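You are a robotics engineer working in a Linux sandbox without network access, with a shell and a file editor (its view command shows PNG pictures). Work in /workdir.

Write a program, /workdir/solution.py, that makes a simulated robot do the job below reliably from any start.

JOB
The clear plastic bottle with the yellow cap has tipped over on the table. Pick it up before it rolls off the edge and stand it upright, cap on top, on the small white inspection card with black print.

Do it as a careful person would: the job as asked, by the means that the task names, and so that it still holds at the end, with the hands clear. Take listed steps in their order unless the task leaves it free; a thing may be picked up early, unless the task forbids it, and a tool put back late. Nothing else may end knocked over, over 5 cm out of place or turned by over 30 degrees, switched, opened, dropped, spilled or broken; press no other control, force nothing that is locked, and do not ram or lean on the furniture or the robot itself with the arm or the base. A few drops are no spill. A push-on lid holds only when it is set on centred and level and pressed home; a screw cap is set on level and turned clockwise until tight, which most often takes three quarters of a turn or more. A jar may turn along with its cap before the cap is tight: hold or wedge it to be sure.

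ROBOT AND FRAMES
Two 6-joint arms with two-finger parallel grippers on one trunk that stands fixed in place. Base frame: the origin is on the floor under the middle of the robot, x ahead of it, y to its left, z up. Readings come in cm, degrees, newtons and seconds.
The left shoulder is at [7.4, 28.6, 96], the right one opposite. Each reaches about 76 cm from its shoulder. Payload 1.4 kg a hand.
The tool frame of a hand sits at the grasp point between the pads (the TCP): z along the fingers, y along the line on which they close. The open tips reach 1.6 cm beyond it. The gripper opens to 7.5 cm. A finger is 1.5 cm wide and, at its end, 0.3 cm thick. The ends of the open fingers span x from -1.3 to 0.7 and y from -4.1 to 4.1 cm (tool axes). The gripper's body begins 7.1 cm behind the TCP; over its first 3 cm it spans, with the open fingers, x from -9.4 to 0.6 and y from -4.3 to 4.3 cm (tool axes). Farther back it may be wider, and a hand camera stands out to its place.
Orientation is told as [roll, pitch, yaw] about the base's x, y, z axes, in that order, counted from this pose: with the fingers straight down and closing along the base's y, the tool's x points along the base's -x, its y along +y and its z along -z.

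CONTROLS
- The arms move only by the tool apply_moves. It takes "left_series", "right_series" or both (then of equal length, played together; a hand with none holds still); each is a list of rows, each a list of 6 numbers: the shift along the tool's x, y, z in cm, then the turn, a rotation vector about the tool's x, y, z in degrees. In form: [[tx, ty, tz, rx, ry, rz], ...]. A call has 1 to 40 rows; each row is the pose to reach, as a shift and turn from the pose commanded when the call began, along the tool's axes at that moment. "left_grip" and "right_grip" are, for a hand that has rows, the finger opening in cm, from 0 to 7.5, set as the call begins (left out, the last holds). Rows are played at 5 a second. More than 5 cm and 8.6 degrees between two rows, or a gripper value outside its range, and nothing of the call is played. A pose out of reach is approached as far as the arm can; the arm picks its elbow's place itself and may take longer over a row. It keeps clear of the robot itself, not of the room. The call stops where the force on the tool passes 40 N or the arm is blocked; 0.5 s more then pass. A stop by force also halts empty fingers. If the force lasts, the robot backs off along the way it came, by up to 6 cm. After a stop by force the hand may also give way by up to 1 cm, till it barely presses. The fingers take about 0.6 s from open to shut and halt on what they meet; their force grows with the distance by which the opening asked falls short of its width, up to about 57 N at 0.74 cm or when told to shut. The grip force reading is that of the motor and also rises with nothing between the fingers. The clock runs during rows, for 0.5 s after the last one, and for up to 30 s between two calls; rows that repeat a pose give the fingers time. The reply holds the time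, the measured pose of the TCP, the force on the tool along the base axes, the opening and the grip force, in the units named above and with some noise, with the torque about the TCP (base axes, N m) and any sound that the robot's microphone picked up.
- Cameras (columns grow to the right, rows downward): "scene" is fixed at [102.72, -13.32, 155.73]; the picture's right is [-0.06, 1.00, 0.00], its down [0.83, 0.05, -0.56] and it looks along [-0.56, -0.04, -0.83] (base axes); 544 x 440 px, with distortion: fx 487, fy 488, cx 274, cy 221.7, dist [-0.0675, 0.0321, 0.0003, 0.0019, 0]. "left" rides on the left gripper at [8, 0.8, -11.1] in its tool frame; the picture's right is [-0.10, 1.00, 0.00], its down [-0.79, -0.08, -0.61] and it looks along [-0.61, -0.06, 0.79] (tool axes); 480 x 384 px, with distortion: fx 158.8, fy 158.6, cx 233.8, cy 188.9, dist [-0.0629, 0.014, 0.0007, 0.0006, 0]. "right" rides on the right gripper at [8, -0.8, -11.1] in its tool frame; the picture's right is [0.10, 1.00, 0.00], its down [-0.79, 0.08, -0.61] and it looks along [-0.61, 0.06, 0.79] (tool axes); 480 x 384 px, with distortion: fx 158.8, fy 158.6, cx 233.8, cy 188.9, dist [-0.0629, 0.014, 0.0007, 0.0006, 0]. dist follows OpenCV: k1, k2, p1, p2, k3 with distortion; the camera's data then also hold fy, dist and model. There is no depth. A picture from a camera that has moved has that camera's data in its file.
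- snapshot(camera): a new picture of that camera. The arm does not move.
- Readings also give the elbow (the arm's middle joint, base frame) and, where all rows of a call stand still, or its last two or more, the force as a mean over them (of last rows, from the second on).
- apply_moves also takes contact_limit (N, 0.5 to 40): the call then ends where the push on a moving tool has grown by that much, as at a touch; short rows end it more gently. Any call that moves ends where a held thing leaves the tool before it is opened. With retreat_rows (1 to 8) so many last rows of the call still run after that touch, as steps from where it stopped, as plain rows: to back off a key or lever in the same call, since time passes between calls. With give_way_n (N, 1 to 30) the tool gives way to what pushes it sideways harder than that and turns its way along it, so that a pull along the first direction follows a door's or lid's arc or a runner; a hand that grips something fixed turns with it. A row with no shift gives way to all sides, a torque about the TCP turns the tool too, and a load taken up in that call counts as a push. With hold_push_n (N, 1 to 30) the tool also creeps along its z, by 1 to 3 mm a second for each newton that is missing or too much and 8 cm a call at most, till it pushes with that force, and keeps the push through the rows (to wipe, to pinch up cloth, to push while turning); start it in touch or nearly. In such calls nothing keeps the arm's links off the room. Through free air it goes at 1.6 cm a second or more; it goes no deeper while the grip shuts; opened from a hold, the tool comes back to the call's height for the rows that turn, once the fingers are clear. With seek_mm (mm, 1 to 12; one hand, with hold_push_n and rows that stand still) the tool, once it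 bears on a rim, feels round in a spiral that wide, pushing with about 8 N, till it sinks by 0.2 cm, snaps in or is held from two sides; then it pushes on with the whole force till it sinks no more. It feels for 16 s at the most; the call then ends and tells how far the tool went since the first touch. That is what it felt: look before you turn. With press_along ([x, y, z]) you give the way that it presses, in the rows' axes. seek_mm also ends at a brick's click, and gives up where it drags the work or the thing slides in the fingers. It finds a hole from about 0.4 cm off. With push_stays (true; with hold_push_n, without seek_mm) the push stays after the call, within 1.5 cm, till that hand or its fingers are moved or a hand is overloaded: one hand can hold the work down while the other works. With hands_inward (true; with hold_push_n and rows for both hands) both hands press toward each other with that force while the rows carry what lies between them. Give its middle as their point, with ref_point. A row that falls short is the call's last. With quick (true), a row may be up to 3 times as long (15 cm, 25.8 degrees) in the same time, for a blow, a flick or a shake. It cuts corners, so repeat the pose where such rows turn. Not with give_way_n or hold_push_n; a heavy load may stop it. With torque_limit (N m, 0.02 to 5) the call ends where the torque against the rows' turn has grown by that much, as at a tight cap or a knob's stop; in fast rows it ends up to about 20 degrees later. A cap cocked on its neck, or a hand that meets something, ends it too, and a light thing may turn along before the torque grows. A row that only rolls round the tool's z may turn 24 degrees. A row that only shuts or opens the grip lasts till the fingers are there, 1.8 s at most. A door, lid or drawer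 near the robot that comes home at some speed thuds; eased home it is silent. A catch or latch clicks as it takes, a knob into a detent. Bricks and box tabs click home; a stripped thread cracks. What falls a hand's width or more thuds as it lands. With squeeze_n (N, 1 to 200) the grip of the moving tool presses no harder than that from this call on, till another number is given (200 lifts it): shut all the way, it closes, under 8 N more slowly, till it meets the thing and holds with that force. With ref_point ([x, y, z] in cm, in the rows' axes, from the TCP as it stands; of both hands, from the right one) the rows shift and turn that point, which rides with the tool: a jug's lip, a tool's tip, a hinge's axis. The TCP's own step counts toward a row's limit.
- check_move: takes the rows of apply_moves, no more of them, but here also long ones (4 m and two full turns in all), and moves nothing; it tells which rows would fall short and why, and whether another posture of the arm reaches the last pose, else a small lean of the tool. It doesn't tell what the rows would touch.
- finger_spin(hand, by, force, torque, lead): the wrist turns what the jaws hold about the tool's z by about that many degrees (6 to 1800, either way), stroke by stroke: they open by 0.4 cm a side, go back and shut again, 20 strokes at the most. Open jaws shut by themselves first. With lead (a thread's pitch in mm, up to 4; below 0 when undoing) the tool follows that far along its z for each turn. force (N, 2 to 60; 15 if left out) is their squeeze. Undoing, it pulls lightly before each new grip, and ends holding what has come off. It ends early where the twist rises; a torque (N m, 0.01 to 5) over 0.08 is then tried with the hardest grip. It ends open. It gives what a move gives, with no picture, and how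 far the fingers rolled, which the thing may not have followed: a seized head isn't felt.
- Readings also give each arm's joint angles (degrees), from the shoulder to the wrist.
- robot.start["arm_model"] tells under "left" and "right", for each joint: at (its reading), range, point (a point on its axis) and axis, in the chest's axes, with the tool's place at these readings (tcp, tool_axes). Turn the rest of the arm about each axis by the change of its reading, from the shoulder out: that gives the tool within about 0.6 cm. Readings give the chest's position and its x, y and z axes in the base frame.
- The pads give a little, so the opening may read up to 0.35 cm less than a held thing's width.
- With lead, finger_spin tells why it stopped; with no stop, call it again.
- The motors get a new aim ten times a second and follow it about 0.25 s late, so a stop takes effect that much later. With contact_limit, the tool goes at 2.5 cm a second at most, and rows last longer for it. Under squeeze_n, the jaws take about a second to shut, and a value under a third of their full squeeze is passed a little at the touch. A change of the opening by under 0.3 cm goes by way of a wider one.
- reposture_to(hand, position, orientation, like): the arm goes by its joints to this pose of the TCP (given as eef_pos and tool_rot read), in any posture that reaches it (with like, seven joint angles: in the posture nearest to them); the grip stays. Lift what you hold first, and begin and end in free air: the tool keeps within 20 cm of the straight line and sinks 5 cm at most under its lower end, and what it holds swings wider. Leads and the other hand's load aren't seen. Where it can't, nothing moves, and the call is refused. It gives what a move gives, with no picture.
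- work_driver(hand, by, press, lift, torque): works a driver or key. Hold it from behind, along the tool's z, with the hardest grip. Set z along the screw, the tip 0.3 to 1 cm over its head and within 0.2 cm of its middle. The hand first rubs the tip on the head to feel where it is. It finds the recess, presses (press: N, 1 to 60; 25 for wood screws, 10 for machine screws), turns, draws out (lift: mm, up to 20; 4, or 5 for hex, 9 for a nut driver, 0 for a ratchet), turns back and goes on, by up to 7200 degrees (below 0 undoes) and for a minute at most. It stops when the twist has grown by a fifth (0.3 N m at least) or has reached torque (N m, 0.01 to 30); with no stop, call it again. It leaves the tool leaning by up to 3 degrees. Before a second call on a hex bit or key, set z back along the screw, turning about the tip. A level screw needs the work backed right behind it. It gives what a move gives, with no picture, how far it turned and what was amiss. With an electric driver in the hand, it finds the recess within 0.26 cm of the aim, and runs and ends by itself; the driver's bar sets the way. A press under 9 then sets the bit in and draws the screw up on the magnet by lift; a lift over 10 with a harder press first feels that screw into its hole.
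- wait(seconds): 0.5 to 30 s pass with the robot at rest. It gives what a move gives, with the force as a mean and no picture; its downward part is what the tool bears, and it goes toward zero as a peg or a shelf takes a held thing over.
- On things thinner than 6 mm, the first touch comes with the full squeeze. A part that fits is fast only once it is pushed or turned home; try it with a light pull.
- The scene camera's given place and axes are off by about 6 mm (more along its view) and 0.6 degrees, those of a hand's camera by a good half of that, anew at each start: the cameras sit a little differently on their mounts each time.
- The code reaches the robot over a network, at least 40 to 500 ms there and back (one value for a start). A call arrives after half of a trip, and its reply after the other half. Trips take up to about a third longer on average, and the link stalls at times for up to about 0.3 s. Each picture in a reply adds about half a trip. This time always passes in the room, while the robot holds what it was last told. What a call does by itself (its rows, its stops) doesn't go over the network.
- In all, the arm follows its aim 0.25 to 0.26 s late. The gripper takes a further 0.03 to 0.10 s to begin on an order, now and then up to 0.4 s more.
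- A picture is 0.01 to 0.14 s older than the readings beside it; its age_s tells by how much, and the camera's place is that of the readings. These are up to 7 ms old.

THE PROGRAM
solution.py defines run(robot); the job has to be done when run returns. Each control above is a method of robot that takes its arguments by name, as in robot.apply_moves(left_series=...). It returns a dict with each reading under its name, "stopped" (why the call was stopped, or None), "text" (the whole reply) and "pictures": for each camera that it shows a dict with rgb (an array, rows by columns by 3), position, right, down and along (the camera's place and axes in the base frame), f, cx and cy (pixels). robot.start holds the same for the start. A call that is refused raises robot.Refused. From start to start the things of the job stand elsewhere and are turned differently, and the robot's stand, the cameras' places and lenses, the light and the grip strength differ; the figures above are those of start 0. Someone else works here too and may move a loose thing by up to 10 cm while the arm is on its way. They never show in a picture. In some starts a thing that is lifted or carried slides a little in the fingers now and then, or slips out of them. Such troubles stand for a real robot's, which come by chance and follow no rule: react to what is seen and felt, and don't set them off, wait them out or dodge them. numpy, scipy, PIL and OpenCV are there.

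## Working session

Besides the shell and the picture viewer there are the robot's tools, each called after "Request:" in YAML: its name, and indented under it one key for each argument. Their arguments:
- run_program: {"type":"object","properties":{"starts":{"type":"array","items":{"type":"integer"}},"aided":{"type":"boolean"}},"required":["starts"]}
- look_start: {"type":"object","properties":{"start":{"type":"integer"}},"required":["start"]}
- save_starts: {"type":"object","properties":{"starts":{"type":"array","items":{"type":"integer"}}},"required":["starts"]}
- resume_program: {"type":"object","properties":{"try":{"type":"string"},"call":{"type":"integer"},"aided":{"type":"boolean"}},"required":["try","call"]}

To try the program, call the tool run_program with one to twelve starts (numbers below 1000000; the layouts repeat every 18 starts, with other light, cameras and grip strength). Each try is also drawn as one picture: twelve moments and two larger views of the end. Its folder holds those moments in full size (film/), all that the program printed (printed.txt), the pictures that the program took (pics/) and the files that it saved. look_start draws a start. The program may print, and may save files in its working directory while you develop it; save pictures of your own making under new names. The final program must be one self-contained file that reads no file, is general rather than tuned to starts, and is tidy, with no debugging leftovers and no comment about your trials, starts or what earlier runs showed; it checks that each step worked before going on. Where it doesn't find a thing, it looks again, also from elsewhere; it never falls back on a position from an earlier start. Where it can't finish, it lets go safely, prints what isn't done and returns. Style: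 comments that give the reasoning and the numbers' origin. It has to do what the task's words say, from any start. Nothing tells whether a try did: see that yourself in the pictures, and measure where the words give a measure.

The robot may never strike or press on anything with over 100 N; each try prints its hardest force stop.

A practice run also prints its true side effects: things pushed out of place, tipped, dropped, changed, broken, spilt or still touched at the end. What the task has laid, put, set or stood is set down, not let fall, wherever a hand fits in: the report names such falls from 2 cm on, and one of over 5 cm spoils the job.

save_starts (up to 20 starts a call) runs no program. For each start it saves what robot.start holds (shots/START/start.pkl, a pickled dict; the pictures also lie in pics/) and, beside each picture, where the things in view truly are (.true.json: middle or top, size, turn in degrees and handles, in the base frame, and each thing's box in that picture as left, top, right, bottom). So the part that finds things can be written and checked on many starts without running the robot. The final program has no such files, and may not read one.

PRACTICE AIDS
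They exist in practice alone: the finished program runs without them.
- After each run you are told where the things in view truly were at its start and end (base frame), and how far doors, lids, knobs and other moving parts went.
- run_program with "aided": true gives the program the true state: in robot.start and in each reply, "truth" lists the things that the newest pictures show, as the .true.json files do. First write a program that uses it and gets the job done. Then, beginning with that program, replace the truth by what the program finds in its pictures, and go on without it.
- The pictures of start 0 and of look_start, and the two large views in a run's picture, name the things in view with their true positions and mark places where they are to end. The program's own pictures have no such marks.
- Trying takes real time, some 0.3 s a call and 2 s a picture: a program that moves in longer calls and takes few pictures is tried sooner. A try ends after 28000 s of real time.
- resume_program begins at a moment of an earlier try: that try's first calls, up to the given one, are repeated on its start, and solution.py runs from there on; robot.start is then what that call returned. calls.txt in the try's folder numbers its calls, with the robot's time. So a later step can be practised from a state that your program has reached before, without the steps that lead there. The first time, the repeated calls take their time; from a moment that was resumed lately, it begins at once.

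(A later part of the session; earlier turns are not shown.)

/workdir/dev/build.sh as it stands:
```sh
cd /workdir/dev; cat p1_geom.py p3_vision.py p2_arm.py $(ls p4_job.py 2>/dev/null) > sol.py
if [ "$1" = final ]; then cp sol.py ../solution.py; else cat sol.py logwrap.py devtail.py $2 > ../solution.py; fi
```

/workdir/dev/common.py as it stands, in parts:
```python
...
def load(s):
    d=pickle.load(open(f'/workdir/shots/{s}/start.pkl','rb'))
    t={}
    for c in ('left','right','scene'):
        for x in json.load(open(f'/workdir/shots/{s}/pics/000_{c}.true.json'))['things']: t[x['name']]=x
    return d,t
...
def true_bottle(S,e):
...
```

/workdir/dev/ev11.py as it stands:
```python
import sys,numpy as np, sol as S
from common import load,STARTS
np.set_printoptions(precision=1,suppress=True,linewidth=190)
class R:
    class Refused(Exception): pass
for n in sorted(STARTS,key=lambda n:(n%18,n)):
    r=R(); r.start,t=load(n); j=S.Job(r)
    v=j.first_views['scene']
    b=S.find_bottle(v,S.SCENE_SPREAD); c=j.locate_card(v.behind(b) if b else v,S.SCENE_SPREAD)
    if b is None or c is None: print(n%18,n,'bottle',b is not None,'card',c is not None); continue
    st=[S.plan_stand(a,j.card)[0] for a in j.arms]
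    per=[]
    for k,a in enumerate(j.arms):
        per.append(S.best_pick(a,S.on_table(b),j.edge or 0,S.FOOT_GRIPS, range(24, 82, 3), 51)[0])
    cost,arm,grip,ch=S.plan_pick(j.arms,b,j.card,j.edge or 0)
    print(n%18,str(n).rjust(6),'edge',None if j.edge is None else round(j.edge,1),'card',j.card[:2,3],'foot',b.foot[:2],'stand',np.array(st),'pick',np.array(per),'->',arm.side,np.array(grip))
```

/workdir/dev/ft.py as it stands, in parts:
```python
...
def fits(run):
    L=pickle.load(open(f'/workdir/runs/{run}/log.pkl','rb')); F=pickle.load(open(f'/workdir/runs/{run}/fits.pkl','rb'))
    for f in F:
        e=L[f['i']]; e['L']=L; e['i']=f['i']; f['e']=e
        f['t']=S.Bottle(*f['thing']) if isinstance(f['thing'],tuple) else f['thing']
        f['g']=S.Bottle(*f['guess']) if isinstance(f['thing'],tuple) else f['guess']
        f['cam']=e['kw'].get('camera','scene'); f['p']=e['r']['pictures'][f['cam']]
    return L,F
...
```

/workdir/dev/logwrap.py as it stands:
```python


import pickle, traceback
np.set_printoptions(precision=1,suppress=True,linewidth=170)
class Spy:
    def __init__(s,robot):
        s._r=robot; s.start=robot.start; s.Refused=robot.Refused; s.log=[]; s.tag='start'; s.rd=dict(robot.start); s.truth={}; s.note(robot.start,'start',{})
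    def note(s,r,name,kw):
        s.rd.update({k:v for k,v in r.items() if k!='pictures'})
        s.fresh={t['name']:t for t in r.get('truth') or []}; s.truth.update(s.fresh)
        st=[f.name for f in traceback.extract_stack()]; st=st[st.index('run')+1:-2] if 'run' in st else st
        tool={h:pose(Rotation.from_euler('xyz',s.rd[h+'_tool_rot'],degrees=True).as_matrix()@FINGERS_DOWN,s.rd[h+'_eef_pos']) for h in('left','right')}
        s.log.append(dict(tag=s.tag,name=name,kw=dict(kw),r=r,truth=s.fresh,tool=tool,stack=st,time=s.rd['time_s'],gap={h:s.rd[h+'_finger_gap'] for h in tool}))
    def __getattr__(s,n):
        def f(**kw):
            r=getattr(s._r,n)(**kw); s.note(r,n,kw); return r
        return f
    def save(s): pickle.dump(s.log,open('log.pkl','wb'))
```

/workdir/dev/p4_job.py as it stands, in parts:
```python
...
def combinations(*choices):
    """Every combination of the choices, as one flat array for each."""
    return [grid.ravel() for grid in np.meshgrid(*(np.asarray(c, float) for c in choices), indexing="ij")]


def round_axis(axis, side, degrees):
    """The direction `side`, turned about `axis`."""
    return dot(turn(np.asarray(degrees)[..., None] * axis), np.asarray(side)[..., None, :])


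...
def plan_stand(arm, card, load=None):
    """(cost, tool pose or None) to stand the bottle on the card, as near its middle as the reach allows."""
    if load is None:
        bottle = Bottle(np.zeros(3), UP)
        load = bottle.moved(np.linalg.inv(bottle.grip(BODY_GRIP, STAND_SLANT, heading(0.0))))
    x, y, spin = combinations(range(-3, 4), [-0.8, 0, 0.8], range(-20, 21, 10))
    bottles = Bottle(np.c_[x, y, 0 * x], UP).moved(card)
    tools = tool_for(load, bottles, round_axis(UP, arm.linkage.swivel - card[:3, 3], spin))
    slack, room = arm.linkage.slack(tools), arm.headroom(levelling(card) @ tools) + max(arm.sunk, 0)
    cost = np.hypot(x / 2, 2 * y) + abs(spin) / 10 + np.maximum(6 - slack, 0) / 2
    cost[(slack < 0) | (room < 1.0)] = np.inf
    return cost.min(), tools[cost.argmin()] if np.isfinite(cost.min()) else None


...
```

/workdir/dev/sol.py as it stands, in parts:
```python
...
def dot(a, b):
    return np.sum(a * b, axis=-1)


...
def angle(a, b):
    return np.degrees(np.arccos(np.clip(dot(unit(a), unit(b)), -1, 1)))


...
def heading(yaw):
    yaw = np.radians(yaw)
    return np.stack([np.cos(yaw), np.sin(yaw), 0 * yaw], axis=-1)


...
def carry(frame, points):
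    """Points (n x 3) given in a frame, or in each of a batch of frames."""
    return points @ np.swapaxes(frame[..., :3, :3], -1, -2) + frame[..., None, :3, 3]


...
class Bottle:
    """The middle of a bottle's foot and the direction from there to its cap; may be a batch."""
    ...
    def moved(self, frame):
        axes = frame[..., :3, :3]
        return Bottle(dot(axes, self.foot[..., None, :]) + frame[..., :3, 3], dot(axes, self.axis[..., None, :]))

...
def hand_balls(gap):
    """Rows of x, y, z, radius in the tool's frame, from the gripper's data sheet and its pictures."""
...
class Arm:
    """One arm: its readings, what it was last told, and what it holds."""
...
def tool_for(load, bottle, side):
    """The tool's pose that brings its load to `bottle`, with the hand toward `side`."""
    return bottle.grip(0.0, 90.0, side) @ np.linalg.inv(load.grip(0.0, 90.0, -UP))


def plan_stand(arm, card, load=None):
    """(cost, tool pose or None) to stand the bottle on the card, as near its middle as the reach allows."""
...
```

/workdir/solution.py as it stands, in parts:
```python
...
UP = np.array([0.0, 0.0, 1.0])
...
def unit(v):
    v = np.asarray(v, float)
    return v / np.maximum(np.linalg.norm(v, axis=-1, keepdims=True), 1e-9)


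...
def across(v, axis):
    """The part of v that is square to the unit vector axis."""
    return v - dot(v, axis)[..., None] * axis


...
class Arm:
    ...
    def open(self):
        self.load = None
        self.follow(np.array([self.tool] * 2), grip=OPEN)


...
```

Request:
run_program:
  starts: [733340,154,155,156,157,158,159,160,161,162,163,164]
  aided: true

```text
start 733340: the program ran to its end; ended at 90 s after 47 calls; force stops 0; side effects: none; picture: runs/032_start733340/film.png
truly, at the start (base frame, cm): cleaner bottle middle [72.8, -1.4, 78.8], turned -90.0 degrees; inspection card middle [73.9, -17.5, 76.1], turned -165.0 degrees; pen middle [61.5, -0.7, 76.4], turned -90.0 degrees
truly, at the end (base frame, cm): cleaner bottle middle [74.5, -17.5, 85.0], turned -147.0 degrees; inspection card middle [73.9, -17.5, 76.1], turned -165.0 degrees
TEST bottle [ 4.  -3.6]
The bottle stands on the card.

start 154: the program ran to its end; ended at 130 s after 72 calls; force stops 0; side effects: none; picture: runs/032_start154/film.png
truly, at the start (base frame, cm): cleaner bottle middle [72.7, 13.1, 78.8], turned -90.0 degrees; inspection card middle [63.2, -19.4, 76.1], turned 165.0 degrees; pen middle [61.5, 13.8, 76.4], turned -90.0 degrees
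truly, at the end (base frame, cm): cleaner bottle middle [63.5, -19.6, 85.0], turned 106.0 degrees; inspection card middle [63.3, -19.4, 76.1], turned 165.0 degrees; bottle cap middle [63.5, -19.6, 93.2], turned 106.0 degrees
TEST blind 0.35
Setback: the bottle slipped out of the left hand.
Setback: the bottle slipped out of the left hand.
view (0.7, 1.5)
view (1.5, 4.0)
The bottle stands on the card.

start 155: the program ran to its end; ended at 121 s after 60 calls; force stops 0; side effects: none; picture: runs/032_start155/film.png
truly, at the start (base frame, cm): cleaner bottle middle [72.8, 26.7, 78.8], turned -89.0 degrees; inspection card middle [74.5, -5.3, 76.1], turned -12.0 degrees; pen middle [61.5, 27.4, 76.4], turned -90.0 degrees
truly, at the end (base frame, cm): cleaner bottle middle [74.6, -5.2, 85.0], turned -122.0 degrees; inspection card middle [74.3, -5.4, 76.1], turned -13.0 degrees; pen middle [61.5, 27.4, 76.4], turned -90.0 degrees
TEST put 0.55
The bottle stands on the card.

start 156: the program ran to its end; ended at 102 s after 58 calls; force stops 0; side effects: none; picture: runs/032_start156/film.png
truly, at the start (base frame, cm): cleaner bottle middle [72.7, -0.9, 78.9], turned -89.0 degrees; inspection card middle [72.9, -14.1, 76.1], turned -164.0 degrees; pen middle [61.5, -0.1, 76.4], turned -90.0 degrees
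truly, at the end (base frame, cm): cleaner bottle middle [73.2, -13.8, 85.0], turned -141.0 degrees; inspection card middle [73.1, -14.1, 76.1], turned -164.0 degrees
TEST put 0.75
The bottle stands on the card.

start 157: the program ran to its end; ended at 104 s after 48 calls; force stops 0; side effects: none; picture: runs/032_start157/film.png
truly, at the start (base frame, cm): cleaner bottle middle [72.8, 0.9, 78.8], turned -90.0 degrees; inspection card middle [74.8, -23.4, 76.1], turned -178.0 degrees
truly, at the end (base frame, cm): cleaner bottle middle [74.8, -23.3, 85.0], turned -156.0 degrees; inspection card middle [74.8, -23.4, 76.1], turned -178.0 degrees
TEST blind 0.54
view (0.7, 1.5)
view (1.5, 4.0)
The bottle stands on the card.

start 158: the program ran to its end; ended at 218 s after 128 calls; force stops 0; side effects: none; picture: runs/032_start158/film.png
truly, at the start (base frame, cm): cleaner bottle middle [72.7, 11.9, 78.8], turned -90.0 degrees; inspection card middle [70.1, -11.4, 76.1], turned 32.0 degrees
truly, at the end (base frame, cm): cleaner bottle middle [69.8, -11.4, 85.0], turned -147.0 degrees; inspection card middle [69.6, -11.3, 76.1], turned 31.0 degrees
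TEST blind 0.63
Setback: the card is not where it was seen, or not within reach with this grip.
Setback: the card is not where it was seen, or not within reach with this grip.
Setback: the bottle has slid in the right hand.
view (0.7, 1.5)
view (1.5, 4.0)
The bottle stands on the card.

start 159: the program ran to its end; ended at 90 s after 47 calls; force stops 0; side effects: none; picture: runs/032_start159/film.png
truly, at the start (base frame, cm): cleaner bottle middle [72.8, 3.3, 78.8], turned -89.0 degrees; inspection card middle [69.6, -14.5, 76.1], turned -70.0 degrees; pen middle [61.5, 4.0, 76.4], turned -90.0 degrees
truly, at the end (base frame, cm): cleaner bottle middle [69.6, -14.4, 85.0], turned -141.0 degrees; inspection card middle [69.5, -14.6, 76.1], turned -70.0 degrees
TEST blind 0.66
view (0.7, 1.5)
view (1.5, 4.0)
The bottle stands on the card.

start 160: the program ran to its end; ended at 93 s after 45 calls; force stops 0; side effects: none; picture: runs/032_start160/film.png
truly, at the start (base frame, cm): cleaner bottle middle [67.8, 24.5, 78.8], turned -90.0 degrees; inspection card middle [58.8, 6.9, 76.1], turned -26.0 degrees; pen middle [56.5, 25.3, 76.4], turned -90.0 degrees
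truly, at the end (base frame, cm): cleaner bottle middle [58.9, 7.0, 85.0], turned -125.0 degrees; inspection card middle [58.6, 6.7, 76.1], turned -26.0 degrees; pen middle [56.5, 25.3, 76.4], turned -90.0 degrees; bottle cap middle [58.9, 7.0, 93.2], turned -125.0 degrees
TEST blind 0.95
view (0.7, 1.5)
view (1.5, 4.0)
The bottle stands on the card.

start 161: the program ran to its end; ended at 124 s after 73 calls; force stops 0; side effects: none; picture: runs/032_start161/film.png
truly, at the start (base frame, cm): cleaner bottle middle [72.8, 14.8, 78.8], turned -89.0 degrees; inspection card middle [71.2, -6.1, 76.1], turned 157.0 degrees; pen middle [61.5, 15.5, 76.4], turned -90.0 degrees
truly, at the end (base frame, cm): cleaner bottle middle [71.3, -6.1, 85.0], turned -143.0 degrees; inspection card middle [71.3, -6.1, 76.1], turned 157.0 degrees
TEST put 0.42
Setback: the bottle slipped out of the left hand.
The bottle stands on the card.

start 162: the program ran to its end; ended at 163 s after 89 calls; force stops 0; side effects: none; picture: runs/032_start162/film.png
truly, at the start (base frame, cm): cleaner bottle middle [72.8, -6.0, 78.8], turned -90.0 degrees; inspection card middle [63.9, -28.1, 76.1], turned 117.0 degrees; pen middle [61.5, -5.3, 76.4], turned -90.0 degrees
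truly, at the end (base frame, cm): cleaner bottle middle [64.1, -28.1, 85.0], turned -73.0 degrees; inspection card middle [63.6, -28.2, 76.1], turned 118.0 degrees; bottle cap middle [64.1, -28.1, 93.2], turned -73.0 degrees
TEST put 0.4
Setback: the bottle slipped out of the left hand.
Setback: the bottle slipped out of the left hand.
Setback: the bottle has slid in the right hand.
The bottle stands on the card.

start 163: the program ran to its end; ended at 126 s after 65 calls; force stops 0; side effects: none; picture: runs/032_start163/film.png
truly, at the start (base frame, cm): cleaner bottle middle [72.8, 19.4, 78.8], turned -90.0 degrees; inspection card middle [67.4, 1.0, 76.1], turned -148.0 degrees
truly, at the end (base frame, cm): cleaner bottle middle [67.8, 1.1, 85.0], turned -99.0 degrees; inspection card middle [67.6, 1.1, 76.1], turned -148.0 degrees; pen middle [61.5, 20.2, 76.4], turned -90.0 degrees
TEST card [8.6 2.5]
The bottle stands on the card.

start 164: the program ran to its end; ended at 80 s after 47 calls; force stops 0; side effects: none; picture: runs/032_start164/film.png
truly, at the start (base frame, cm): cleaner bottle middle [72.8, -1.4, 78.8], turned -90.0 degrees; inspection card middle [73.9, -17.5, 76.1], turned -165.0 degrees; pen middle [61.5, -0.7, 76.4], turned -90.0 degrees
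truly, at the end (base frame, cm): cleaner bottle middle [74.3, -17.5, 85.0], turned -145.0 degrees; inspection card middle [73.9, -17.5, 76.1], turned -165.0 degrees
TEST blind 0.3
view (0.7, 1.5)
view (1.5, 4.0)
The bottle stands on the card.
```

```bash
cd /workdir/dev; cat ft.py | head -30; python ft.py 032_start158
```

```text
import sys,pickle,numpy as np
import sol as S
from common import *
np.set_printoptions(precision=2,suppress=True,linewidth=190)
def fits(run):
    L=pickle.load(open(f'/workdir/runs/{run}/log.pkl','rb')); F=pickle.load(open(f'/workdir/runs/{run}/fits.pkl','rb'))
    for f in F:
        e=L[f['i']]; e['L']=L; e['i']=f['i']; f['e']=e
        f['t']=S.Bottle(*f['thing']) if isinstance(f['thing'],tuple) else f['thing']
        f['g']=S.Bottle(*f['guess']) if isinstance(f['thing'],tuple) else f['guess']
        f['cam']=e['kw'].get('camera','scene'); f['p']=e['r']['pictures'][f['cam']]
    return L,F
if __name__=='__main__':
    L,F=fits(sys.argv[1]); a,b=(int(sys.argv[2]),int(sys.argv[3])) if len(sys.argv)>2 else (0,999); ims=[]
    for f in F:
        if not a<=f['i']<=b: continue
        t,g,p,e=f['t'],f['g'],f['p'],f['e']; ax=np.array([p['right'],p['down'],p['along']])
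        if 'find' in ''.join(f['stack']) and f['share']<.55: continue
        d=(t.foot,t.axis,'from',g.foot) if isinstance(t,S.Bottle) else (t[:3,3],t[:3,2],'from',g[:3,3])
        print(f['i'],f['cam'],'/'.join(f['stack'][-2:]),round(f['share'],2),*d,'mount',ax@(f['place']-p['position']))
        v=mkview(S,L[0]['r'],p,e['tool'],e['gap']); v.place=f['place']
        ims.append(draw(S,v,[t],k=2,size=160,flip=f['cam']!='scene',text=f"{f['i']} {f['cam']} {f['share']:.2f}"))
    tile(ims,4)
0 scene find_bottle/fit_bottle 1.0 [63.58 11.89 79.2 ] [ 1.    0.   -0.01] from [64.  12.  78.9] mount [0. 0. 0.]
0 scene find_bottle/fit_bottle 1.0 [63.56 11.92 79.16] [ 1.    0.01 -0.01] from [59.  12.  78.9] mount [0. 0. 0.]
0 scene locate_card/find_card 1.0 [ 69.7  -11.46  76.82] [ 0.01 -0.01  1.  ] from [ 70.  -11.   76.2] mount [0. 0. 0.]
2 left pick/fit_bottle 1.0 [63.89 12.36 79.06] [ 1.   -0.05  0.01] from [63.58 11.89 78.9 ] mount [ 0.2  0.4 -0.8]
4 left pick/fit_bottle 0.88 [63.74 12.32 79.08] [ 1.   -0.05  0.01] from [63.89 12.36 79.06] mount [ 0.2  0.4 -0.8]
13 right see_load/fit_bottle 0.92 [63.15  2.39 80.24] [ 0.59 -0.75  0.31] from [62.83  2.13 81.52] mount [ 0.5 -0.1 -1. ]
13 right see_load/fit_bottle 0.9 [63.25  2.48 80.19] [ 0.58 -0.75  0.31] from [62.83  2.13 81.52] mount [ 0.5 -0.1 -1. ]
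13 right see_load/fit_bottle 0.9 [63.31  2.53 80.16] [ 0.57 -0.76  0.31] from [62.83  2.13 81.52] mount [ 0.5 -0.1 -1. ]
13 right see_load/fit_bottle 0.9 [63.36  2.59 80.13] [ 0.56 -0.76  0.32] from [62.    3.28 81.02] mount [ 0.5 -0.1 -1. ]
13 right see_load/fit_bottle 0.85 [63.76  3.06 79.89] [ 0.53 -0.78  0.33] from [61.18  4.43 80.52] mount [ 0.5 -0.1 -1. ]
15 right hand_over/fit_bottle 0.8 [63.02  2.56 80.44] [ 0.6  -0.75  0.3 ] from [63.15  2.39 80.24] mount [ 0.4 -0.1 -1. ]
27 right see_load/fit_bottle 0.8 [62.96 -4.32 79.41] [0.1  0.05 0.99] from [63.21 -4.07 79.33] mount [ 0.4 -0.1 -1. ]
27 right see_load/fit_bottle 0.82 [62.89 -4.35 79.42] [0.11 0.05 0.99] from [63.21 -4.07 79.33] mount [ 0.4 -0.1 -1. ]
27 right see_load/fit_bottle 0.78 [62.87 -4.36 79.42] [0.11 0.06 0.99] from [63.21 -4.07 79.33] mount [ 0.4 -0.1 -1. ]
27 right see_load/fit_bottle 0.78 [62.92 -4.35 79.41] [0.11 0.06 0.99] from [63.2  -4.08 77.83] mount [ 0.4 -0.1 -1. ]
27 right see_load/fit_bottle 0.76 [62.94 -4.36 79.39] [0.11 0.06 0.99] from [63.19 -4.08 76.33] mount [ 0.4 -0.1 -1. ]
27 right stand/aim_at_card 1.0 [ 70.21 -11.72  75.61] [0.03 0.03 1.  ] from [ 69.7  -11.46  76.2 ] mount [ 0.4 -0.1 -1. ]
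31 right see_load/fit_bottle 0.72 [ 69.71 -11.9   77.48] [0.09 0.05 0.99] from [ 70.08 -11.72  77.33] mount [ 0.4 -0.1 -1. ]
31 right see_load/fit_bottle 0.7 [ 69.62 -11.93  77.49] [0.1  0.06 0.99] from [ 70.08 -11.72  77.33] mount [ 0.4 -0.1 -1. ]
31 right see_load/fit_bottle 0.7 [ 69.62 -11.93  77.49] [0.1  0.06 0.99] from [ 70.08 -11.72  77.33] mount [ 0.4 -0.1 -1. ]
31 right see_load/fit_bottle 0.7 [ 69.66 -11.93  77.48] [0.1  0.06 0.99] from [ 70.03 -11.76  75.83] mount [ 0.4 -0.1 -1. ]
31 right see_load/fit_bottle 0.71 [ 69.67 -11.93  77.47] [0.1  0.06 0.99] from [ 69.97 -11.8   74.33] mount [ 0.4 -0.1 -1. ]
31 right stand/aim_at_card 1.0 [ 70.46 -12.04  75.35] [0.03 0.02 1.  ] from [ 70.21 -11.72  75.61] mount [ 0.4 -0.1 -1. ]
32 right locate_card/find_card 0.62 [81.07 19.3  75.93] [-0. -0.  1.] from [81.  19.  76.2] mount [ 0.4 -0.1 -1. ]
32 right locate_card/find_card 0.97 [ 68.85 -12.98  75.79] [ 0.06 -0.04  1.  ] from [ 68.  -13.   76.2] mount [ 0.4 -0.1 -1. ]
32 right locate_card/find_card 0.81 [77.11 32.81 76.39] [0.07 0.03 1.  ] from [77.  33.  76.2] mount [ 0.4 -0.1 -1. ]
32 right locate_card/find_card 0.74 [82.4  -1.52 75.89] [0.06 0.02 1.  ] from [82.  -1.  76.2] mount [ 0.4 -0.1 -1. ]
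32 right locate_card/find_card 0.81 [83.98 -0.12 75.48] [0.06 0.01 1.  ] from [84.   0.  76.2] mount [ 0.4 -0.1 -1. ]
32 right locate_card/find_card 1.0 [ 70.47 -12.02  75.42] [0.03 0.02 1.  ] from [ 70.46 -12.04  75.35] mount [ 0.4 -0.1 -1. ]
33 right see_load/fit_bottle 0.8 [ 69.69 -11.89  77.43] [0.09 0.05 0.99] from [ 69.71 -11.9   77.48] mount [ 0.4 -0.1 -1. ]
33 right see_load/fit_bottle 0.8 [ 69.69 -11.9   77.43] [0.09 0.06 0.99] from [ 69.71 -11.9   77.48] mount [ 0.4 -0.1 -1. ]
33 right see_load/fit_bottle 0.8 [ 69.71 -11.89  77.42] [0.09 0.05 0.99] from [ 69.71 -11.9   77.48] mount [ 0.4 -0.1 -1. ]
33 right see_load/fit_bottle 0.8 [ 69.7  -11.89  77.42] [0.09 0.06 0.99] from [ 69.57 -11.98  75.99] mount [ 0.4 -0.1 -1. ]
33 right see_load/fit_bottle 0.8 [ 69.75 -11.88  77.4 ] [0.09 0.05 0.99] from [ 69.43 -12.06  74.49] mount [ 0.4 -0.1 -1. ]
46 right let_go/fit_bottle 0.96 [ 66.29 -15.37  78.93] [-0.07 -1.   -0.06] from [ 66.22 -14.95  79.04] mount [ 0.4 -0.1 -1. ]
49 scene find_bottle/fit_bottle 1.0 [ 66.02 -15.26  78.91] [-0.1  -0.99 -0.  ] from [ 65.  -15.   78.9] mount [0. 0. 0.]
49 scene find_bottle/fit_bottle 1.0 [ 66.   -15.19  78.75] [-0.1  -0.99  0.  ] from [ 65.  -12.   78.9] mount [0. 0. 0.]
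49 scene locate_card/find_card 1.0 [ 69.25 -11.47  76.82] [ 0.01 -0.02  1.  ] from [ 69.  -11.   76.2] mount [0. 0. 0.]
49 scene locate_card/find_card 1.0 [ 69.26 -11.41  76.7 ] [ 0.01 -0.02  1.  ] from [72.  -9.  76.2] mount [0. 0. 0.]
51 right pick/fit_bottle 1.0 [ 65.88 -15.09  78.51] [-0.09 -1.   -0.02] from [ 66.02 -15.26  78.9 ] mount [ 0.5 -0.1 -1. ]
53 right pick/fit_bottle 1.0 [ 66.25 -15.19  78.7 ] [-0.08 -1.   -0.03] from [ 65.88 -15.09  78.51] mount [ 0.5 -0.1 -1. ]
65 right see_load/fit_bottle 0.69 [ 66.98 -19.33  79.45] [0.07 0.01 1.  ] from [ 67.19 -19.33  79.44] mount [ 0.5 -0.1 -1. ]
65 right see_load/fit_bottle 0.46 [ 64.71 -20.54  81.  ] [0.32 0.12 0.94] from [ 67.19 -19.33  79.44] mount [ 0.5 -0.1 -1. ]
65 right see_load/fit_bottle 0.58 [ 64.5  -20.67  81.35] [0.42 0.18 0.89] from [ 67.19 -19.33  79.44] mount [ 0.5 -0.1 -1. ]
65 right see_load/fit_bottle 0.69 [ 66.98 -19.33  79.45] [0.07 0.02 1.  ] from [ 67.18 -19.33  77.94] mount [ 0.5 -0.1 -1. ]
65 right see_load/fit_bottle 0.65 [ 67.61 -19.07  79.24] [0.06 0.03 1.  ] from [ 67.17 -19.34  76.44] mount [ 0.5 -0.1 -1. ]
65 right stand/aim_at_card 1.0 [ 69.63 -11.71  75.15] [0.03 0.02 1.  ] from [ 69.25 -11.47  76.2 ] mount [ 0.5 -0.1 -1. ]
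68 right see_load/fit_bottle 0.72 [ 69.56 -11.72  76.92] [0.07 0.03 1.  ] from [ 69.39 -11.73  76.75] mount [ 0.5 -0.1 -1. ]
68 right see_load/fit_bottle 0.72 [ 69.51 -11.73  76.91] [0.08 0.03 1.  ] from [ 69.39 -11.73  76.75] mount [ 0.5 -0.1 -1. ]
68 right see_load/fit_bottle 0.73 [ 69.3  -11.9   76.83] [0.13 0.08 0.99] from [ 69.39 -11.73  76.75] mount [ 0.5 -0.1 -1. ]
68 right see_load/fit_bottle 0.7 [ 69.31 -11.93  76.82] [0.14 0.09 0.99] from [ 69.33 -11.76  75.25] mount [ 0.5 -0.1 -1. ]
68 right see_load/fit_bottle 0.69 [ 69.34 -11.9   76.81] [0.13 0.08 0.99] from [ 69.26 -11.79  73.75] mount [ 0.5 -0.1 -1. ]
68 right stand/aim_at_card 1.0 [ 69.97 -11.64  75.41] [0.03 0.02 1.  ] from [ 69.63 -11.71  75.15] mount [ 0.5 -0.1 -1. ]
69 right locate_card/find_card 0.56 [ 85.21 -27.57  76.32] [-0.03 -0.08  1.  ] from [ 85.  -28.   76.2] mount [ 0.5 -0.1 -1. ]
69 right locate_card/find_card 0.93 [80.46 -2.76 76.01] [0.05 0.03 1.  ] from [80.  -2.  76.2] mount [ 0.5 -0.1 -1. ]
69 right locate_card/find_card 0.58 [79.73 18.32 76.06] [ 0.02 -0.05  1.  ] from [80.  18.  76.2] mount [ 0.5 -0.1 -1. ]
69 right locate_card/find_card 0.58 [76.67 14.68 76.41] [-0.03  0.01  1.  ] from [77.  14.  76.2] mount [ 0.5 -0.1 -1. ]
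69 right locate_card/find_card 1.0 [ 69.96 -11.64  75.35] [0.03 0.02 1.  ] from [ 69.97 -11.64  75.41] mount [ 0.5 -0.1 -1. ]
70 right see_load/fit_bottle 0.71 [ 69.5  -11.72  76.87] [0.08 0.04 1.  ] from [ 69.56 -11.72  76.92] mount [ 0.5 -0.1 -1. ]
70 right see_load/fit_bottle 0.71 [ 69.49 -11.73  76.87] [0.08 0.04 1.  ] from [ 69.56 -11.72  76.92] mount [ 0.5 -0.1 -1. ]
70 right see_load/fit_bottle 0.71 [ 69.47 -11.74  76.88] [0.08 0.04 1.  ] from [ 69.56 -11.72  76.92] mount [ 0.5 -0.1 -1. ]
70 right see_load/fit_bottle 0.71 [ 69.48 -11.73  76.87] [0.08 0.04 1.  ] from [ 69.46 -11.76  75.42] mount [ 0.5 -0.1 -1. ]
70 right see_load/fit_bottle 0.74 [ 69.36 -11.87  76.78] [0.12 0.08 0.99] from [ 69.36 -11.81  73.92] mount [ 0.5 -0.1 -1. ]
84 right let_go/fit_bottle 0.95 [ 70.73 -31.67  78.46] [-0.52  0.85 -0.01] from [ 70.32 -31.78  78.49] mount [ 0.4 -0.1 -1. ]
87 scene find_bottle/fit_bottle 1.0 [ 69.82 -31.35  78.87] [-0.51  0.86  0.01] from [ 70.   -31.46  78.9 ] mount [0. 0. 0.]
87 scene locate_card/find_card 1.0 [ 69.26 -11.52  76.89] [ 0.01 -0.02  1.  ] from [ 69.  -11.   76.2] mount [0. 0. 0.]
89 right find_bottle/fit_bottle 1.0 [ 69.71 -31.92  77.96] [-0.51  0.86 -0.01] from [ 69.   -31.46  78.9 ] mount [ 0.5 -0.1 -1. ]
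89 right find_bottle/fit_bottle 0.58 [ 63.52 -21.72  78.09] [ 0.49 -0.87  0.02] from [ 62.   -20.54  78.9 ] mount [ 0.5 -0.1 -1. ]
89 right locate_card/find_card 1.0 [ 67.86 -12.01  75.69] [0.06 0.02 1.  ] from [ 67.  -12.   76.2] mount [ 0.5 -0.1 -1. ]
89 right locate_card/find_card 0.98 [ 68.24 -11.91  75.29] [0.04 0.03 1.  ] from [ 69.26 -11.52  76.2 ] mount [ 0.5 -0.1 -1. ]
91 right pick/fit_bottle 1.0 [ 70.03 -32.07  78.15] [-0.51  0.86  0.02] from [ 69.71 -31.92  78.9 ] mount [ 0.5 -0.1 -1. ]
93 right pick/fit_bottle 1.0 [ 70.53 -31.87  78.1 ] [-0.52  0.85  0.03] from [ 70.03 -32.07  78.15] mount [ 0.4 -0.1 -1. ]
105 right see_load/fit_bottle 0.72 [ 68.08 -21.3   79.  ] [0.07 0.02 1.  ] from [ 68.2  -21.23  79.27] mount [ 0.4 -0.1 -1. ]
105 right see_load/fit_bottle 0.61 [ 66.74 -21.97  80.22] [0.25 0.09 0.96] from [ 68.2  -21.23  79.27] mount [ 0.4 -0.1 -1. ]
105 right see_load/fit_bottle 0.74 [ 68.02 -21.32  79.01] [0.08 0.02 1.  ] from [ 68.2  -21.23  79.27] mount [ 0.4 -0.1 -1. ]
105 right see_load/fit_bottle 0.72 [ 68.1  -21.29  78.99] [0.07 0.02 1.  ] from [ 68.18 -21.23  77.77] mount [ 0.4 -0.1 -1. ]
105 right see_load/fit_bottle 0.72 [ 68.12 -21.28  78.98] [0.07 0.02 1.  ] from [ 68.16 -21.24  76.27] mount [ 0.4 -0.1 -1. ]
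105 right stand/aim_at_card 1.0 [ 69.57 -12.06  75.39] [0.03 0.02 1.  ] from [ 67.86 -12.01  76.2 ] mount [ 0.4 -0.1 -1. ]
107 right see_load/fit_bottle 0.82 [ 68.34 -16.75  78.02] [0.05 0.02 1.  ] from [ 68.49 -16.72  77.98] mount [ 0.4 -0.1 -1. ]
107 right see_load/fit_bottle 0.74 [ 68.37 -16.74  78.02] [0.04 0.01 1.  ] from [ 68.49 -16.72  77.98] mount [ 0.4 -0.1 -1. ]
107 right see_load/fit_bottle 0.76 [ 68.36 -16.76  77.98] [0.06 0.02 1.  ] from [ 68.49 -16.72  77.98] mount [ 0.4 -0.1 -1. ]
107 right see_load/fit_bottle 0.76 [ 68.39 -16.73  78.01] [0.04 0.01 1.  ] from [ 68.41 -16.76  76.48] mount [ 0.4 -0.1 -1. ]
107 right see_load/fit_bottle 0.76 [ 68.42 -16.75  77.95] [0.06 0.03 1.  ] from [ 68.33 -16.8   74.98] mount [ 0.4 -0.1 -1. ]
110 right see_load/fit_bottle 0.76 [ 67.37 -19.97  79.31] [0.02 0.02 1.  ] from [ 67.34 -19.99  79.3 ] mount [ 0.4 -0.1 -1. ]
110 right see_load/fit_bottle 0.76 [ 67.37 -19.98  79.27] [0.05 0.03 1.  ] from [ 67.34 -19.99  79.3 ] mount [ 0.4 -0.1 -1. ]
110 right see_load/fit_bottle 0.46 [ 65.3  -20.97  82.81] [0.43 0.17 0.89] from [ 67.34 -19.99  79.3 ] mount [ 0.4 -0.1 -1. ]
110 right see_load/fit_bottle 0.74 [ 67.4  -19.98  79.24] [0.04 0.03 1.  ] from [ 67.29 -20.03  77.8 ] mount [ 0.4 -0.1 -1. ]
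110 right see_load/fit_bottle 0.71 [ 67.45 -19.95  79.27] [0.01 0.01 1.  ] from [ 67.24 -20.06  76.3 ] mount [ 0.4 -0.1 -1. ]
110 right stand/aim_at_card 1.0 [ 69.71 -12.17  75.35] [0.03 0.02 1.  ] from [ 69.57 -12.06  75.39] mount [ 0.4 -0.1 -1. ]
113 right see_load/fit_bottle 0.86 [ 69.36 -12.35  77.19] [0.06 0.03 1.  ] from [ 69.57 -12.31  77.06] mount [ 0.4 -0.1 -1. ]
113 right see_load/fit_bottle 0.82 [ 69.29 -12.37  77.2 ] [0.06 0.03 1.  ] from [ 69.57 -12.31  77.06] mount [ 0.4 -0.1 -1. ]
113 right see_load/fit_bottle 0.82 [ 69.29 -12.37  77.21] [0.06 0.03 1.  ] from [ 69.57 -12.31  77.06] mount [ 0.4 -0.1 -1. ]
113 right see_load/fit_bottle 0.84 [ 69.48 -12.37  77.12] [0.06 0.05 1.  ] from [ 69.52 -12.34  75.56] mount [ 0.4 -0.1 -1. ]
113 right see_load/fit_bottle 0.86 [ 69.49 -12.37  77.11] [0.06 0.05 1.  ] from [ 69.47 -12.37  74.07] mount [ 0.4 -0.1 -1. ]
113 right stand/aim_at_card 1.0 [ 69.91 -11.76  75.43] [0.03 0.02 1.  ] from [ 69.71 -12.17  75.35] mount [ 0.4 -0.1 -1. ]
119 right let_go/fit_bottle 0.75 [ 70.27 -11.88  75.38] [0.05 0.03 1.  ] from [ 70.02 -11.87  75.5 ] mount [ 0.4 -0.1 -1. ]
121 right stand/fit_bottle 0.99 [ 70.02 -11.84  74.79] [0.05 0.02 1.  ] from [ 70.27 -11.88  75.38] mount [ 0.4 -0.1 -1. ]
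121 right step/stand 1.0 [ 69.62 -11.9   74.99] [0.03 0.02 1.  ] from [ 69.91 -11.76  75.43] mount [ 0.4 -0.1 -1. ]
126 right find_bottle/fit_bottle 0.92 [ 69.24 -11.75  74.54] [-0.07 -0.01  1.  ] from [ 67. -12.  76.] mount [ 0.5 -0.1 -1. ]
126 right find_bottle/fit_bottle 0.7 [ 78.64 -10.05  78.57] [0.96 0.28 0.04] from [ 78.14 -10.04  78.9 ] mount [ 0.5 -0.1 -1. ]
126 right find_bottle/fit_bottle 0.69 [79.34 -9.95 78.1 ] [0.96 0.29 0.05] from [79.14 -9.04 78.9 ] mount [ 0.5 -0.1 -1. ]
126 right find_bottle/fit_bottle 0.55 [93.61 -6.12 79.57] [-0.97 -0.22 -0.04] from [92.86 -5.96 78.9 ] mount [ 0.5 -0.1 -1. ]
126 right find_bottle/fit_bottle 0.61 [ 67.28 -12.24  79.44] [0.96 0.28 0.03] from [ 68.14 -12.04  78.9 ] mount [ 0.5 -0.1 -1. ]
126 right locate_card/find_card 0.57 [83.78 -0.15 76.79] [0.   0.01 1.  ] from [84.  -1.  76.2] mount [ 0.5 -0.1 -1. ]
126 right locate_card/find_card 1.0 [ 67.73 -11.98  75.84] [0.06 0.02 1.  ] from [ 66.  -13.   76.2] mount [ 0.5 -0.1 -1. ]
126 right locate_card/find_card 1.0 [ 68.29 -11.83  75.24] [0.03 0.02 1.  ] from [ 69.91 -11.76  75.43] mount [ 0.5 -0.1 -1. ]
```

```bash
cd /workdir/dev; cat > ev18.py <<'E'
import sys,glob,pickle,numpy as np, sol as S
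from common import *
from ft import fits
np.set_printoptions(precision=2,suppress=True,linewidth=190)
class R:
    class Refused(Exception): pass
rows=[]
for run in sorted(x.split('/')[-2] for p in sys.argv[1:] for x in glob.glob(f'/workdir/runs/{p}/fits.pkl')):
    L,F=fits(run); r=R(); r.start=L[0]['r']; arms={h:S.Arm(r,h,dict(r.start)) for h in('left','right')}
    for c in F:
        if c['stack'][-1]!='aim_at_card': continue
        best,need=None,.6
        for f in F:
            if f['i']==c['i'] and f['stack'][-2]=='see_load' and f['share']>need: best,need=f['t'],f['share']+.04
        if best is None: continue
        T=c['e']['tool'][c['cam']]; load=best.moved(np.linalg.inv(T)); a=arms[c['cam']]
        tool=S.tool_for(load,S.Bottle([65,0,S.CARD_Z],S.UP),S.heading(180.)); cen=S.carry(tool,S.hand_balls(7.5)[:,:3]); low=cen[:,2]-S.hand_balls(7.5)[:,3]-76
        h=-S.dot(load.foot,load.axis); sl=S.angle(load.axis,S.UP); tb,ok=true_bottle(S,c['e'])
        rows.append((low.min(),h,sl,run,c['i'],low.argmin(),S.plan_stand(a,c['t'],load)[0]))
for x in sorted(rows)[:16]: print('room %.2f h %.2f slant %.1f'%x[:3],*x[3:])
print(np.percentile([x[:3] for x in rows],[5,25,50,75,95],axis=0).T,len(rows)); print([x[3:5] for x in rows if not np.isfinite(x[6])])
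E
python ev18.py '032_*' '02[2-4]_*'
```

```text
room 0.40 h 7.95 slant 102.8 024_start131 56 36 inf
room 0.64 h 7.63 slant 105.1 032_start158 68 36 inf
room 0.89 h 7.72 slant 105.8 032_start158 31 36 inf
room 1.19 h 7.84 slant 106.6 032_start158 65 36 0.0
room 1.37 h 7.92 slant 107.0 024_start139 41 36 0.0
room 1.45 h 7.91 slant 107.4 024_start139 46 36 0.0
room 1.79 h 7.70 slant 109.6 032_start160 31 36 0.0
room 1.86 h 7.44 slant 110.9 024_start137 39 36 0.0
room 1.86 h 7.38 slant 111.2 022_start122 33 36 0.0
room 1.90 h 7.64 slant 110.3 024_start131 86 36 0.0
room 1.90 h 7.88 slant 109.3 032_start158 27 36 0.0
room 1.94 h 7.73 slant 110.1 022_start131 36 36 0.0
room 2.01 h 7.33 slant 112.0 024_start149 37 36 0.0
room 2.02 h 7.57 slant 111.1 022_start125 30 36 0.0
room 2.06 h 7.38 slant 112.0 024_start131 82 36 0.0
room 2.06 h 7.82 slant 110.2 023_start136 31 36 0.0
[[  1.45   2.31   2.75   3.25   4.03]
 [  7.44   7.73   7.92   8.11   8.54]
 [107.36 111.34 112.95 114.41 116.21]] 101
[('024_start131', 56), ('032_start158', 31), ('032_start158', 68)]
```

```bash
cd /workdir/dev && python - <<'E'
def sub(p,old,new):
    s=open(p).read(); assert s.count(old)==1,old; open(p,'w').write(s.replace(old,new))
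J='p4_job.py'
sub(J,'''    x, y, spin = combinations(range(-3, 4), [-0.8, 0, 0.8], range(-20, 21, 10))
    bottles = Bottle(np.c_[x, y, 0 * x], UP).moved(card)
    tools = tool_for(load, bottles, round_axis(UP, arm.linkage.swivel - card[:3, 3], spin))
''','''    # A lean away from the hand lifts its camera off the table. The bottle rights itself from
    # up to 18 degrees, where its balance passes the rim of its flat.
    x, y, spin, lean = combinations(range(-3, 4), [-0.8, 0, 0.8], range(-20, 21, 10), [0, 2.5, 5])
    sides = round_axis(UP, unit(across(arm.linkage.swivel - card[:3, 3], UP)), spin)
    bottles = Bottle(carry(card, np.c_[x, y, 0 * x]), card[:3, 2] - np.radians(lean)[:, None] * sides)
    tools = tool_for(load, bottles, sides)
''')
sub(J,'''    cost = np.hypot(x / 2, 2 * y) + abs(spin) / 10 + np.maximum(6 - slack, 0) / 2
''','''    cost = np.hypot(x / 2, 2 * y) + abs(spin) / 10 + lean / 5 + np.maximum(6 - slack, 0) / 2 + np.maximum(2 - room, 0)
''')
E
sh build.sh final; python ev18.py '032_*' '02[2-4]_*' | sed -n '1,6p;$p'; python ev11.py > /tmp/e11b.txt; diff /tmp/e11.txt /tmp/e11b.txt | head; awk 'length>120' ../solution.py | wc -l; cp ../solution.py final_v3.py; python -c "
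for n in [1400,26813,58229,104730,199999,351127,444446,570301,688888,765433,840004,953172]: print(n%18,end=' ')"
```

```text
room 0.40 h 7.95 slant 102.8 024_start131 56 36 1.5761903378975006
room 0.64 h 7.63 slant 105.1 032_start158 68 36 1.0827345672952902
room 0.89 h 7.72 slant 105.8 032_start158 31 36 0.9776598568666657
room 1.19 h 7.84 slant 106.6 032_start158 65 36 0.6743921194163676
room 1.37 h 7.92 slant 107.0 024_start139 41 36 0.5891275041743853
room 1.45 h 7.91 slant 107.4 024_start139 46 36 0.5001376510162459
[]
0
14 11 17 6 1 1 8 7 10 1 16 0 
```

Request:
run_program:
  starts: [158,733340,17322,131]
  aided: true

```text
start 158: the program ran to its end; ended at 70 s after 42 calls; force stops 0; side effects: none; picture: runs/033_start158/film.png
truly, at the start (base frame, cm): cleaner bottle middle [72.7, 11.9, 78.8], turned -90.0 degrees; inspection card middle [70.1, -11.4, 76.1], turned 32.0 degrees
truly, at the end (base frame, cm): cleaner bottle middle [70.4, -11.4, 85.0], turned -142.0 degrees; inspection card middle [69.9, -11.5, 76.1], turned 32.0 degrees
The bottle stands on the card.

start 733340: the program ran to its end; ended at 80 s after 42 calls; force stops 0; side effects: none; picture: runs/033_start733340/film.png
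truly, at the start (base frame, cm): cleaner bottle middle [72.8, -1.4, 78.8], turned -90.0 degrees; inspection card middle [73.9, -17.5, 76.1], turned -165.0 degrees; pen middle [61.5, -0.7, 76.4], turned -90.0 degrees
truly, at the end (base frame, cm): cleaner bottle middle [74.4, -17.5, 85.0], turned -147.0 degrees; inspection card middle [73.8, -17.5, 76.1], turned -165.0 degrees
The bottle stands on the card.

start 17322: the program ran to its end; ended at 78 s after 46 calls; force stops 0; side effects: none; picture: runs/033_start17322/film.png
truly, at the start (base frame, cm): cleaner bottle middle [67.7, -6.4, 78.8], turned -90.0 degrees; inspection card middle [61.1, -20.5, 76.1], turned 174.0 degrees; pen middle [56.5, -5.7, 76.4], turned -90.0 degrees
truly, at the end (base frame, cm): cleaner bottle middle [61.4, -20.5, 85.0], turned -145.0 degrees; inspection card middle [61.1, -20.5, 76.1], turned 174.0 degrees; bottle cap middle [61.4, -20.5, 93.2], turned -145.0 degrees
The bottle stands on the card.

start 131: the program ran to its end; ended at 97 s after 55 calls; force stops 0; side effects: none; picture: runs/033_start131/film.png
truly, at the start (base frame, cm): cleaner bottle middle [67.7, -6.3, 78.8], turned -90.0 degrees; inspection card middle [65.3, -25.1, 76.1], turned -110.0 degrees; pen middle [56.5, -5.6, 76.4], turned -90.0 degrees
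truly, at the end (base frame, cm): cleaner bottle middle [65.3, -25.3, 85.0], turned -147.0 degrees; inspection card middle [65.2, -25.1, 76.1], turned -110.0 degrees; bottle cap middle [65.3, -25.3, 93.2], turned -147.0 degrees
Setback: the bottle slipped out of the left hand.
The bottle stands on the card.
```

Request:
run_program:
  starts: [1400,26813,58229,104730,199999,351128,444446,570301,688888,765435,840004,953172]

```text
start 1400: the program ran to its end; ended at 69 s after 42 calls; force stops 0; side effects: none; picture: runs/034_start1400/film.png
truly, at the start (base frame, cm): cleaner bottle middle [72.7, 11.9, 78.8], turned -90.0 degrees; inspection card middle [70.1, -11.4, 76.1], turned 32.0 degrees; pen middle [61.5, 12.7, 76.4], turned -90.0 degrees
truly, at the end (base frame, cm): cleaner bottle middle [69.9, -11.6, 85.0], turned -149.0 degrees; inspection card middle [70.1, -11.4, 76.1], turned 32.0 degrees
The bottle stands on the card.

start 26813: the program ran to its end; ended at 70 s after 42 calls; force stops 0; side effects: none; picture: runs/034_start26813/film.png
truly, at the start (base frame, cm): cleaner bottle middle [72.8, 26.7, 78.8], turned -89.0 degrees; inspection card middle [74.5, -5.3, 76.1], turned -13.0 degrees; pen middle [61.5, 27.4, 76.4], turned -90.0 degrees
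truly, at the end (base frame, cm): cleaner bottle middle [74.7, -5.1, 85.0], turned -123.0 degrees; inspection card middle [74.4, -5.3, 76.1], turned -13.0 degrees; pen middle [61.5, 27.4, 76.4], turned -90.0 degrees
The bottle stands on the card.

start 58229: the program ran to its end; ended at 89 s after 53 calls; force stops 0; side effects: none; picture: runs/034_start58229/film.png
truly, at the start (base frame, cm): cleaner bottle middle [72.8, 14.8, 78.8], turned -89.0 degrees; inspection card middle [71.2, -6.1, 76.1], turned 157.0 degrees
truly, at the end (base frame, cm): cleaner bottle middle [71.2, -6.2, 85.0], turned -135.0 degrees; inspection card middle [71.1, -6.2, 76.1], turned 157.0 degrees
Setback: the bottle slipped out of the left hand.
The bottle stands on the card.

start 104730: the program ran to its end; ended at 81 s after 41 calls; force stops 0; side effects: none; picture: runs/034_start104730/film.png
truly, at the start (base frame, cm): cleaner bottle middle [67.7, -6.4, 78.8], turned -90.0 degrees; inspection card middle [61.1, -20.5, 76.1], turned 174.0 degrees; pen middle [56.5, -5.7, 76.4], turned -90.0 degrees
truly, at the end (base frame, cm): cleaner bottle middle [61.5, -20.6, 85.0], turned -126.0 degrees; inspection card middle [60.9, -20.5, 76.1], turned 174.0 degrees; bottle cap middle [61.5, -20.6, 93.2], turned -126.0 degrees
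The bottle stands on the card.

start 199999: the program ran to its end; ended at 78 s after 43 calls; force stops 0; side effects: none; picture: runs/034_start199999/film.png
truly, at the start (base frame, cm): cleaner bottle middle [72.8, 19.4, 78.8], turned -90.0 degrees; inspection card middle [67.4, 1.0, 76.1], turned -148.0 degrees; pen middle [61.5, 20.2, 76.4], turned -90.0 degrees
truly, at the end (base frame, cm): cleaner bottle middle [67.7, 1.5, 85.0], turned -130.0 degrees; inspection card middle [67.3, 1.0, 76.1], turned -147.0 degrees; pen middle [61.5, 20.2, 76.4], turned -90.0 degrees
The bottle stands on the card.

start 351128: the program ran to its end; ended at 112 s after 65 calls; force stops 0; side effects: none; picture: runs/034_start351128/film.png
truly, at the start (base frame, cm): cleaner bottle middle [72.8, -1.4, 78.8], turned -90.0 degrees; inspection card middle [73.9, -17.5, 76.1], turned -165.0 degrees; pen middle [61.5, -0.7, 76.4], turned -90.0 degrees
truly, at the end (base frame, cm): cleaner bottle middle [74.4, -17.8, 85.0], turned 82.0 degrees; inspection card middle [74.0, -17.5, 76.1], turned -165.0 degrees
Setback: the bottle slipped out of the left hand.
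The bottle stands on the card.

start 444446: the program ran to its end; ended at 70 s after 41 calls; force stops 0; side effects: none; picture: runs/034_start444446/film.png
truly, at the start (base frame, cm): cleaner bottle middle [72.8, 6.7, 78.8], turned -90.0 degrees; inspection card middle [64.0, -24.5, 76.1], turned -160.0 degrees
truly, at the end (base frame, cm): cleaner bottle middle [63.9, -24.4, 85.0], turned -131.0 degrees; inspection card middle [63.6, -24.6, 76.1], turned -160.0 degrees; bottle cap middle [63.9, -24.4, 93.2], turned -131.0 degrees
The bottle stands on the card.

start 570301: the program ran to its end; ended at 66 s after 42 calls; force stops 0; side effects: none; picture: runs/034_start570301/film.png
truly, at the start (base frame, cm): cleaner bottle middle [72.8, 3.9, 78.8], turned -90.0 degrees; inspection card middle [73.0, -16.4, 76.1], turned 148.0 degrees; pen middle [61.5, 4.6, 76.4], turned -90.0 degrees
truly, at the end (base frame, cm): cleaner bottle middle [73.3, -16.4, 85.0], turned -143.0 degrees; inspection card middle [73.0, -16.4, 76.1], turned 148.0 degrees
The bottle stands on the card.

start 688888: the program ran to its end; ended at 101 s after 55 calls; force stops 0; side effects: none; picture: runs/034_start688888/film.png
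truly, at the start (base frame, cm): cleaner bottle middle [72.7, 13.1, 78.8], turned -90.0 degrees; inspection card middle [63.2, -19.4, 76.1], turned 165.0 degrees; pen middle [61.5, 13.8, 76.4], turned -90.0 degrees
truly, at the end (base frame, cm): cleaner bottle middle [63.4, -19.4, 85.0], turned -125.0 degrees; inspection card middle [63.0, -19.4, 76.1], turned 165.0 degrees; bottle cap middle [63.4, -19.4, 93.2], turned -125.0 degrees
Setback: the bottle slipped out of the left hand.
The bottle stands on the card.

start 765435: the program ran to its end; ended at 79 s after 39 calls; force stops 0; side effects: none; picture: runs/034_start765435/film.png
truly, at the start (base frame, cm): cleaner bottle middle [67.8, 18.5, 78.8], turned -90.0 degrees; inspection card middle [58.3, -15.7, 76.1], turned 118.0 degrees
truly, at the end (base frame, cm): cleaner bottle middle [58.4, -15.6, 85.0], turned -143.0 degrees; inspection card middle [58.5, -15.7, 76.1], turned 118.0 degrees; bottle cap middle [58.4, -15.6, 93.2], turned -143.0 degrees; pen middle [56.5, 19.3, 76.4], turned -90.0 degrees
The bottle stands on the card.

start 840004: the program ran to its end; ended at 74 s after 40 calls; force stops 0; side effects: none; picture: runs/034_start840004/film.png
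truly, at the start (base frame, cm): cleaner bottle middle [67.8, 24.5, 78.8], turned -90.0 degrees; inspection card middle [58.8, 6.9, 76.1], turned -26.0 degrees; pen middle [56.5, 25.3, 76.4], turned -90.0 degrees
truly, at the end (base frame, cm): cleaner bottle middle [59.0, 7.2, 85.0], turned -120.0 degrees; inspection card middle [58.7, 6.8, 76.1], turned -26.0 degrees; pen middle [56.5, 25.3, 76.4], turned -90.0 degrees; bottle cap middle [59.0, 7.2, 93.2], turned -120.0 degrees
The bottle stands on the card.

start 953172: the program ran to its end; ended at 93 s after 45 calls; force stops 0; side effects: none; picture: runs/034_start953172/film.png
truly, at the start (base frame, cm): cleaner bottle middle [72.8, -6.0, 78.8], turned -90.0 degrees; inspection card middle [63.9, -28.1, 76.1], turned 117.0 degrees; pen middle [61.5, -5.3, 76.4], turned -90.0 degrees
truly, at the end (base frame, cm): cleaner bottle middle [64.3, -28.0, 85.0], turned -150.0 degrees; inspection card middle [63.8, -28.2, 76.1], turned 117.0 degrees; bottle cap middle [64.3, -28.0, 93.2], turned -150.0 degrees
The bottle stands on the card.
```

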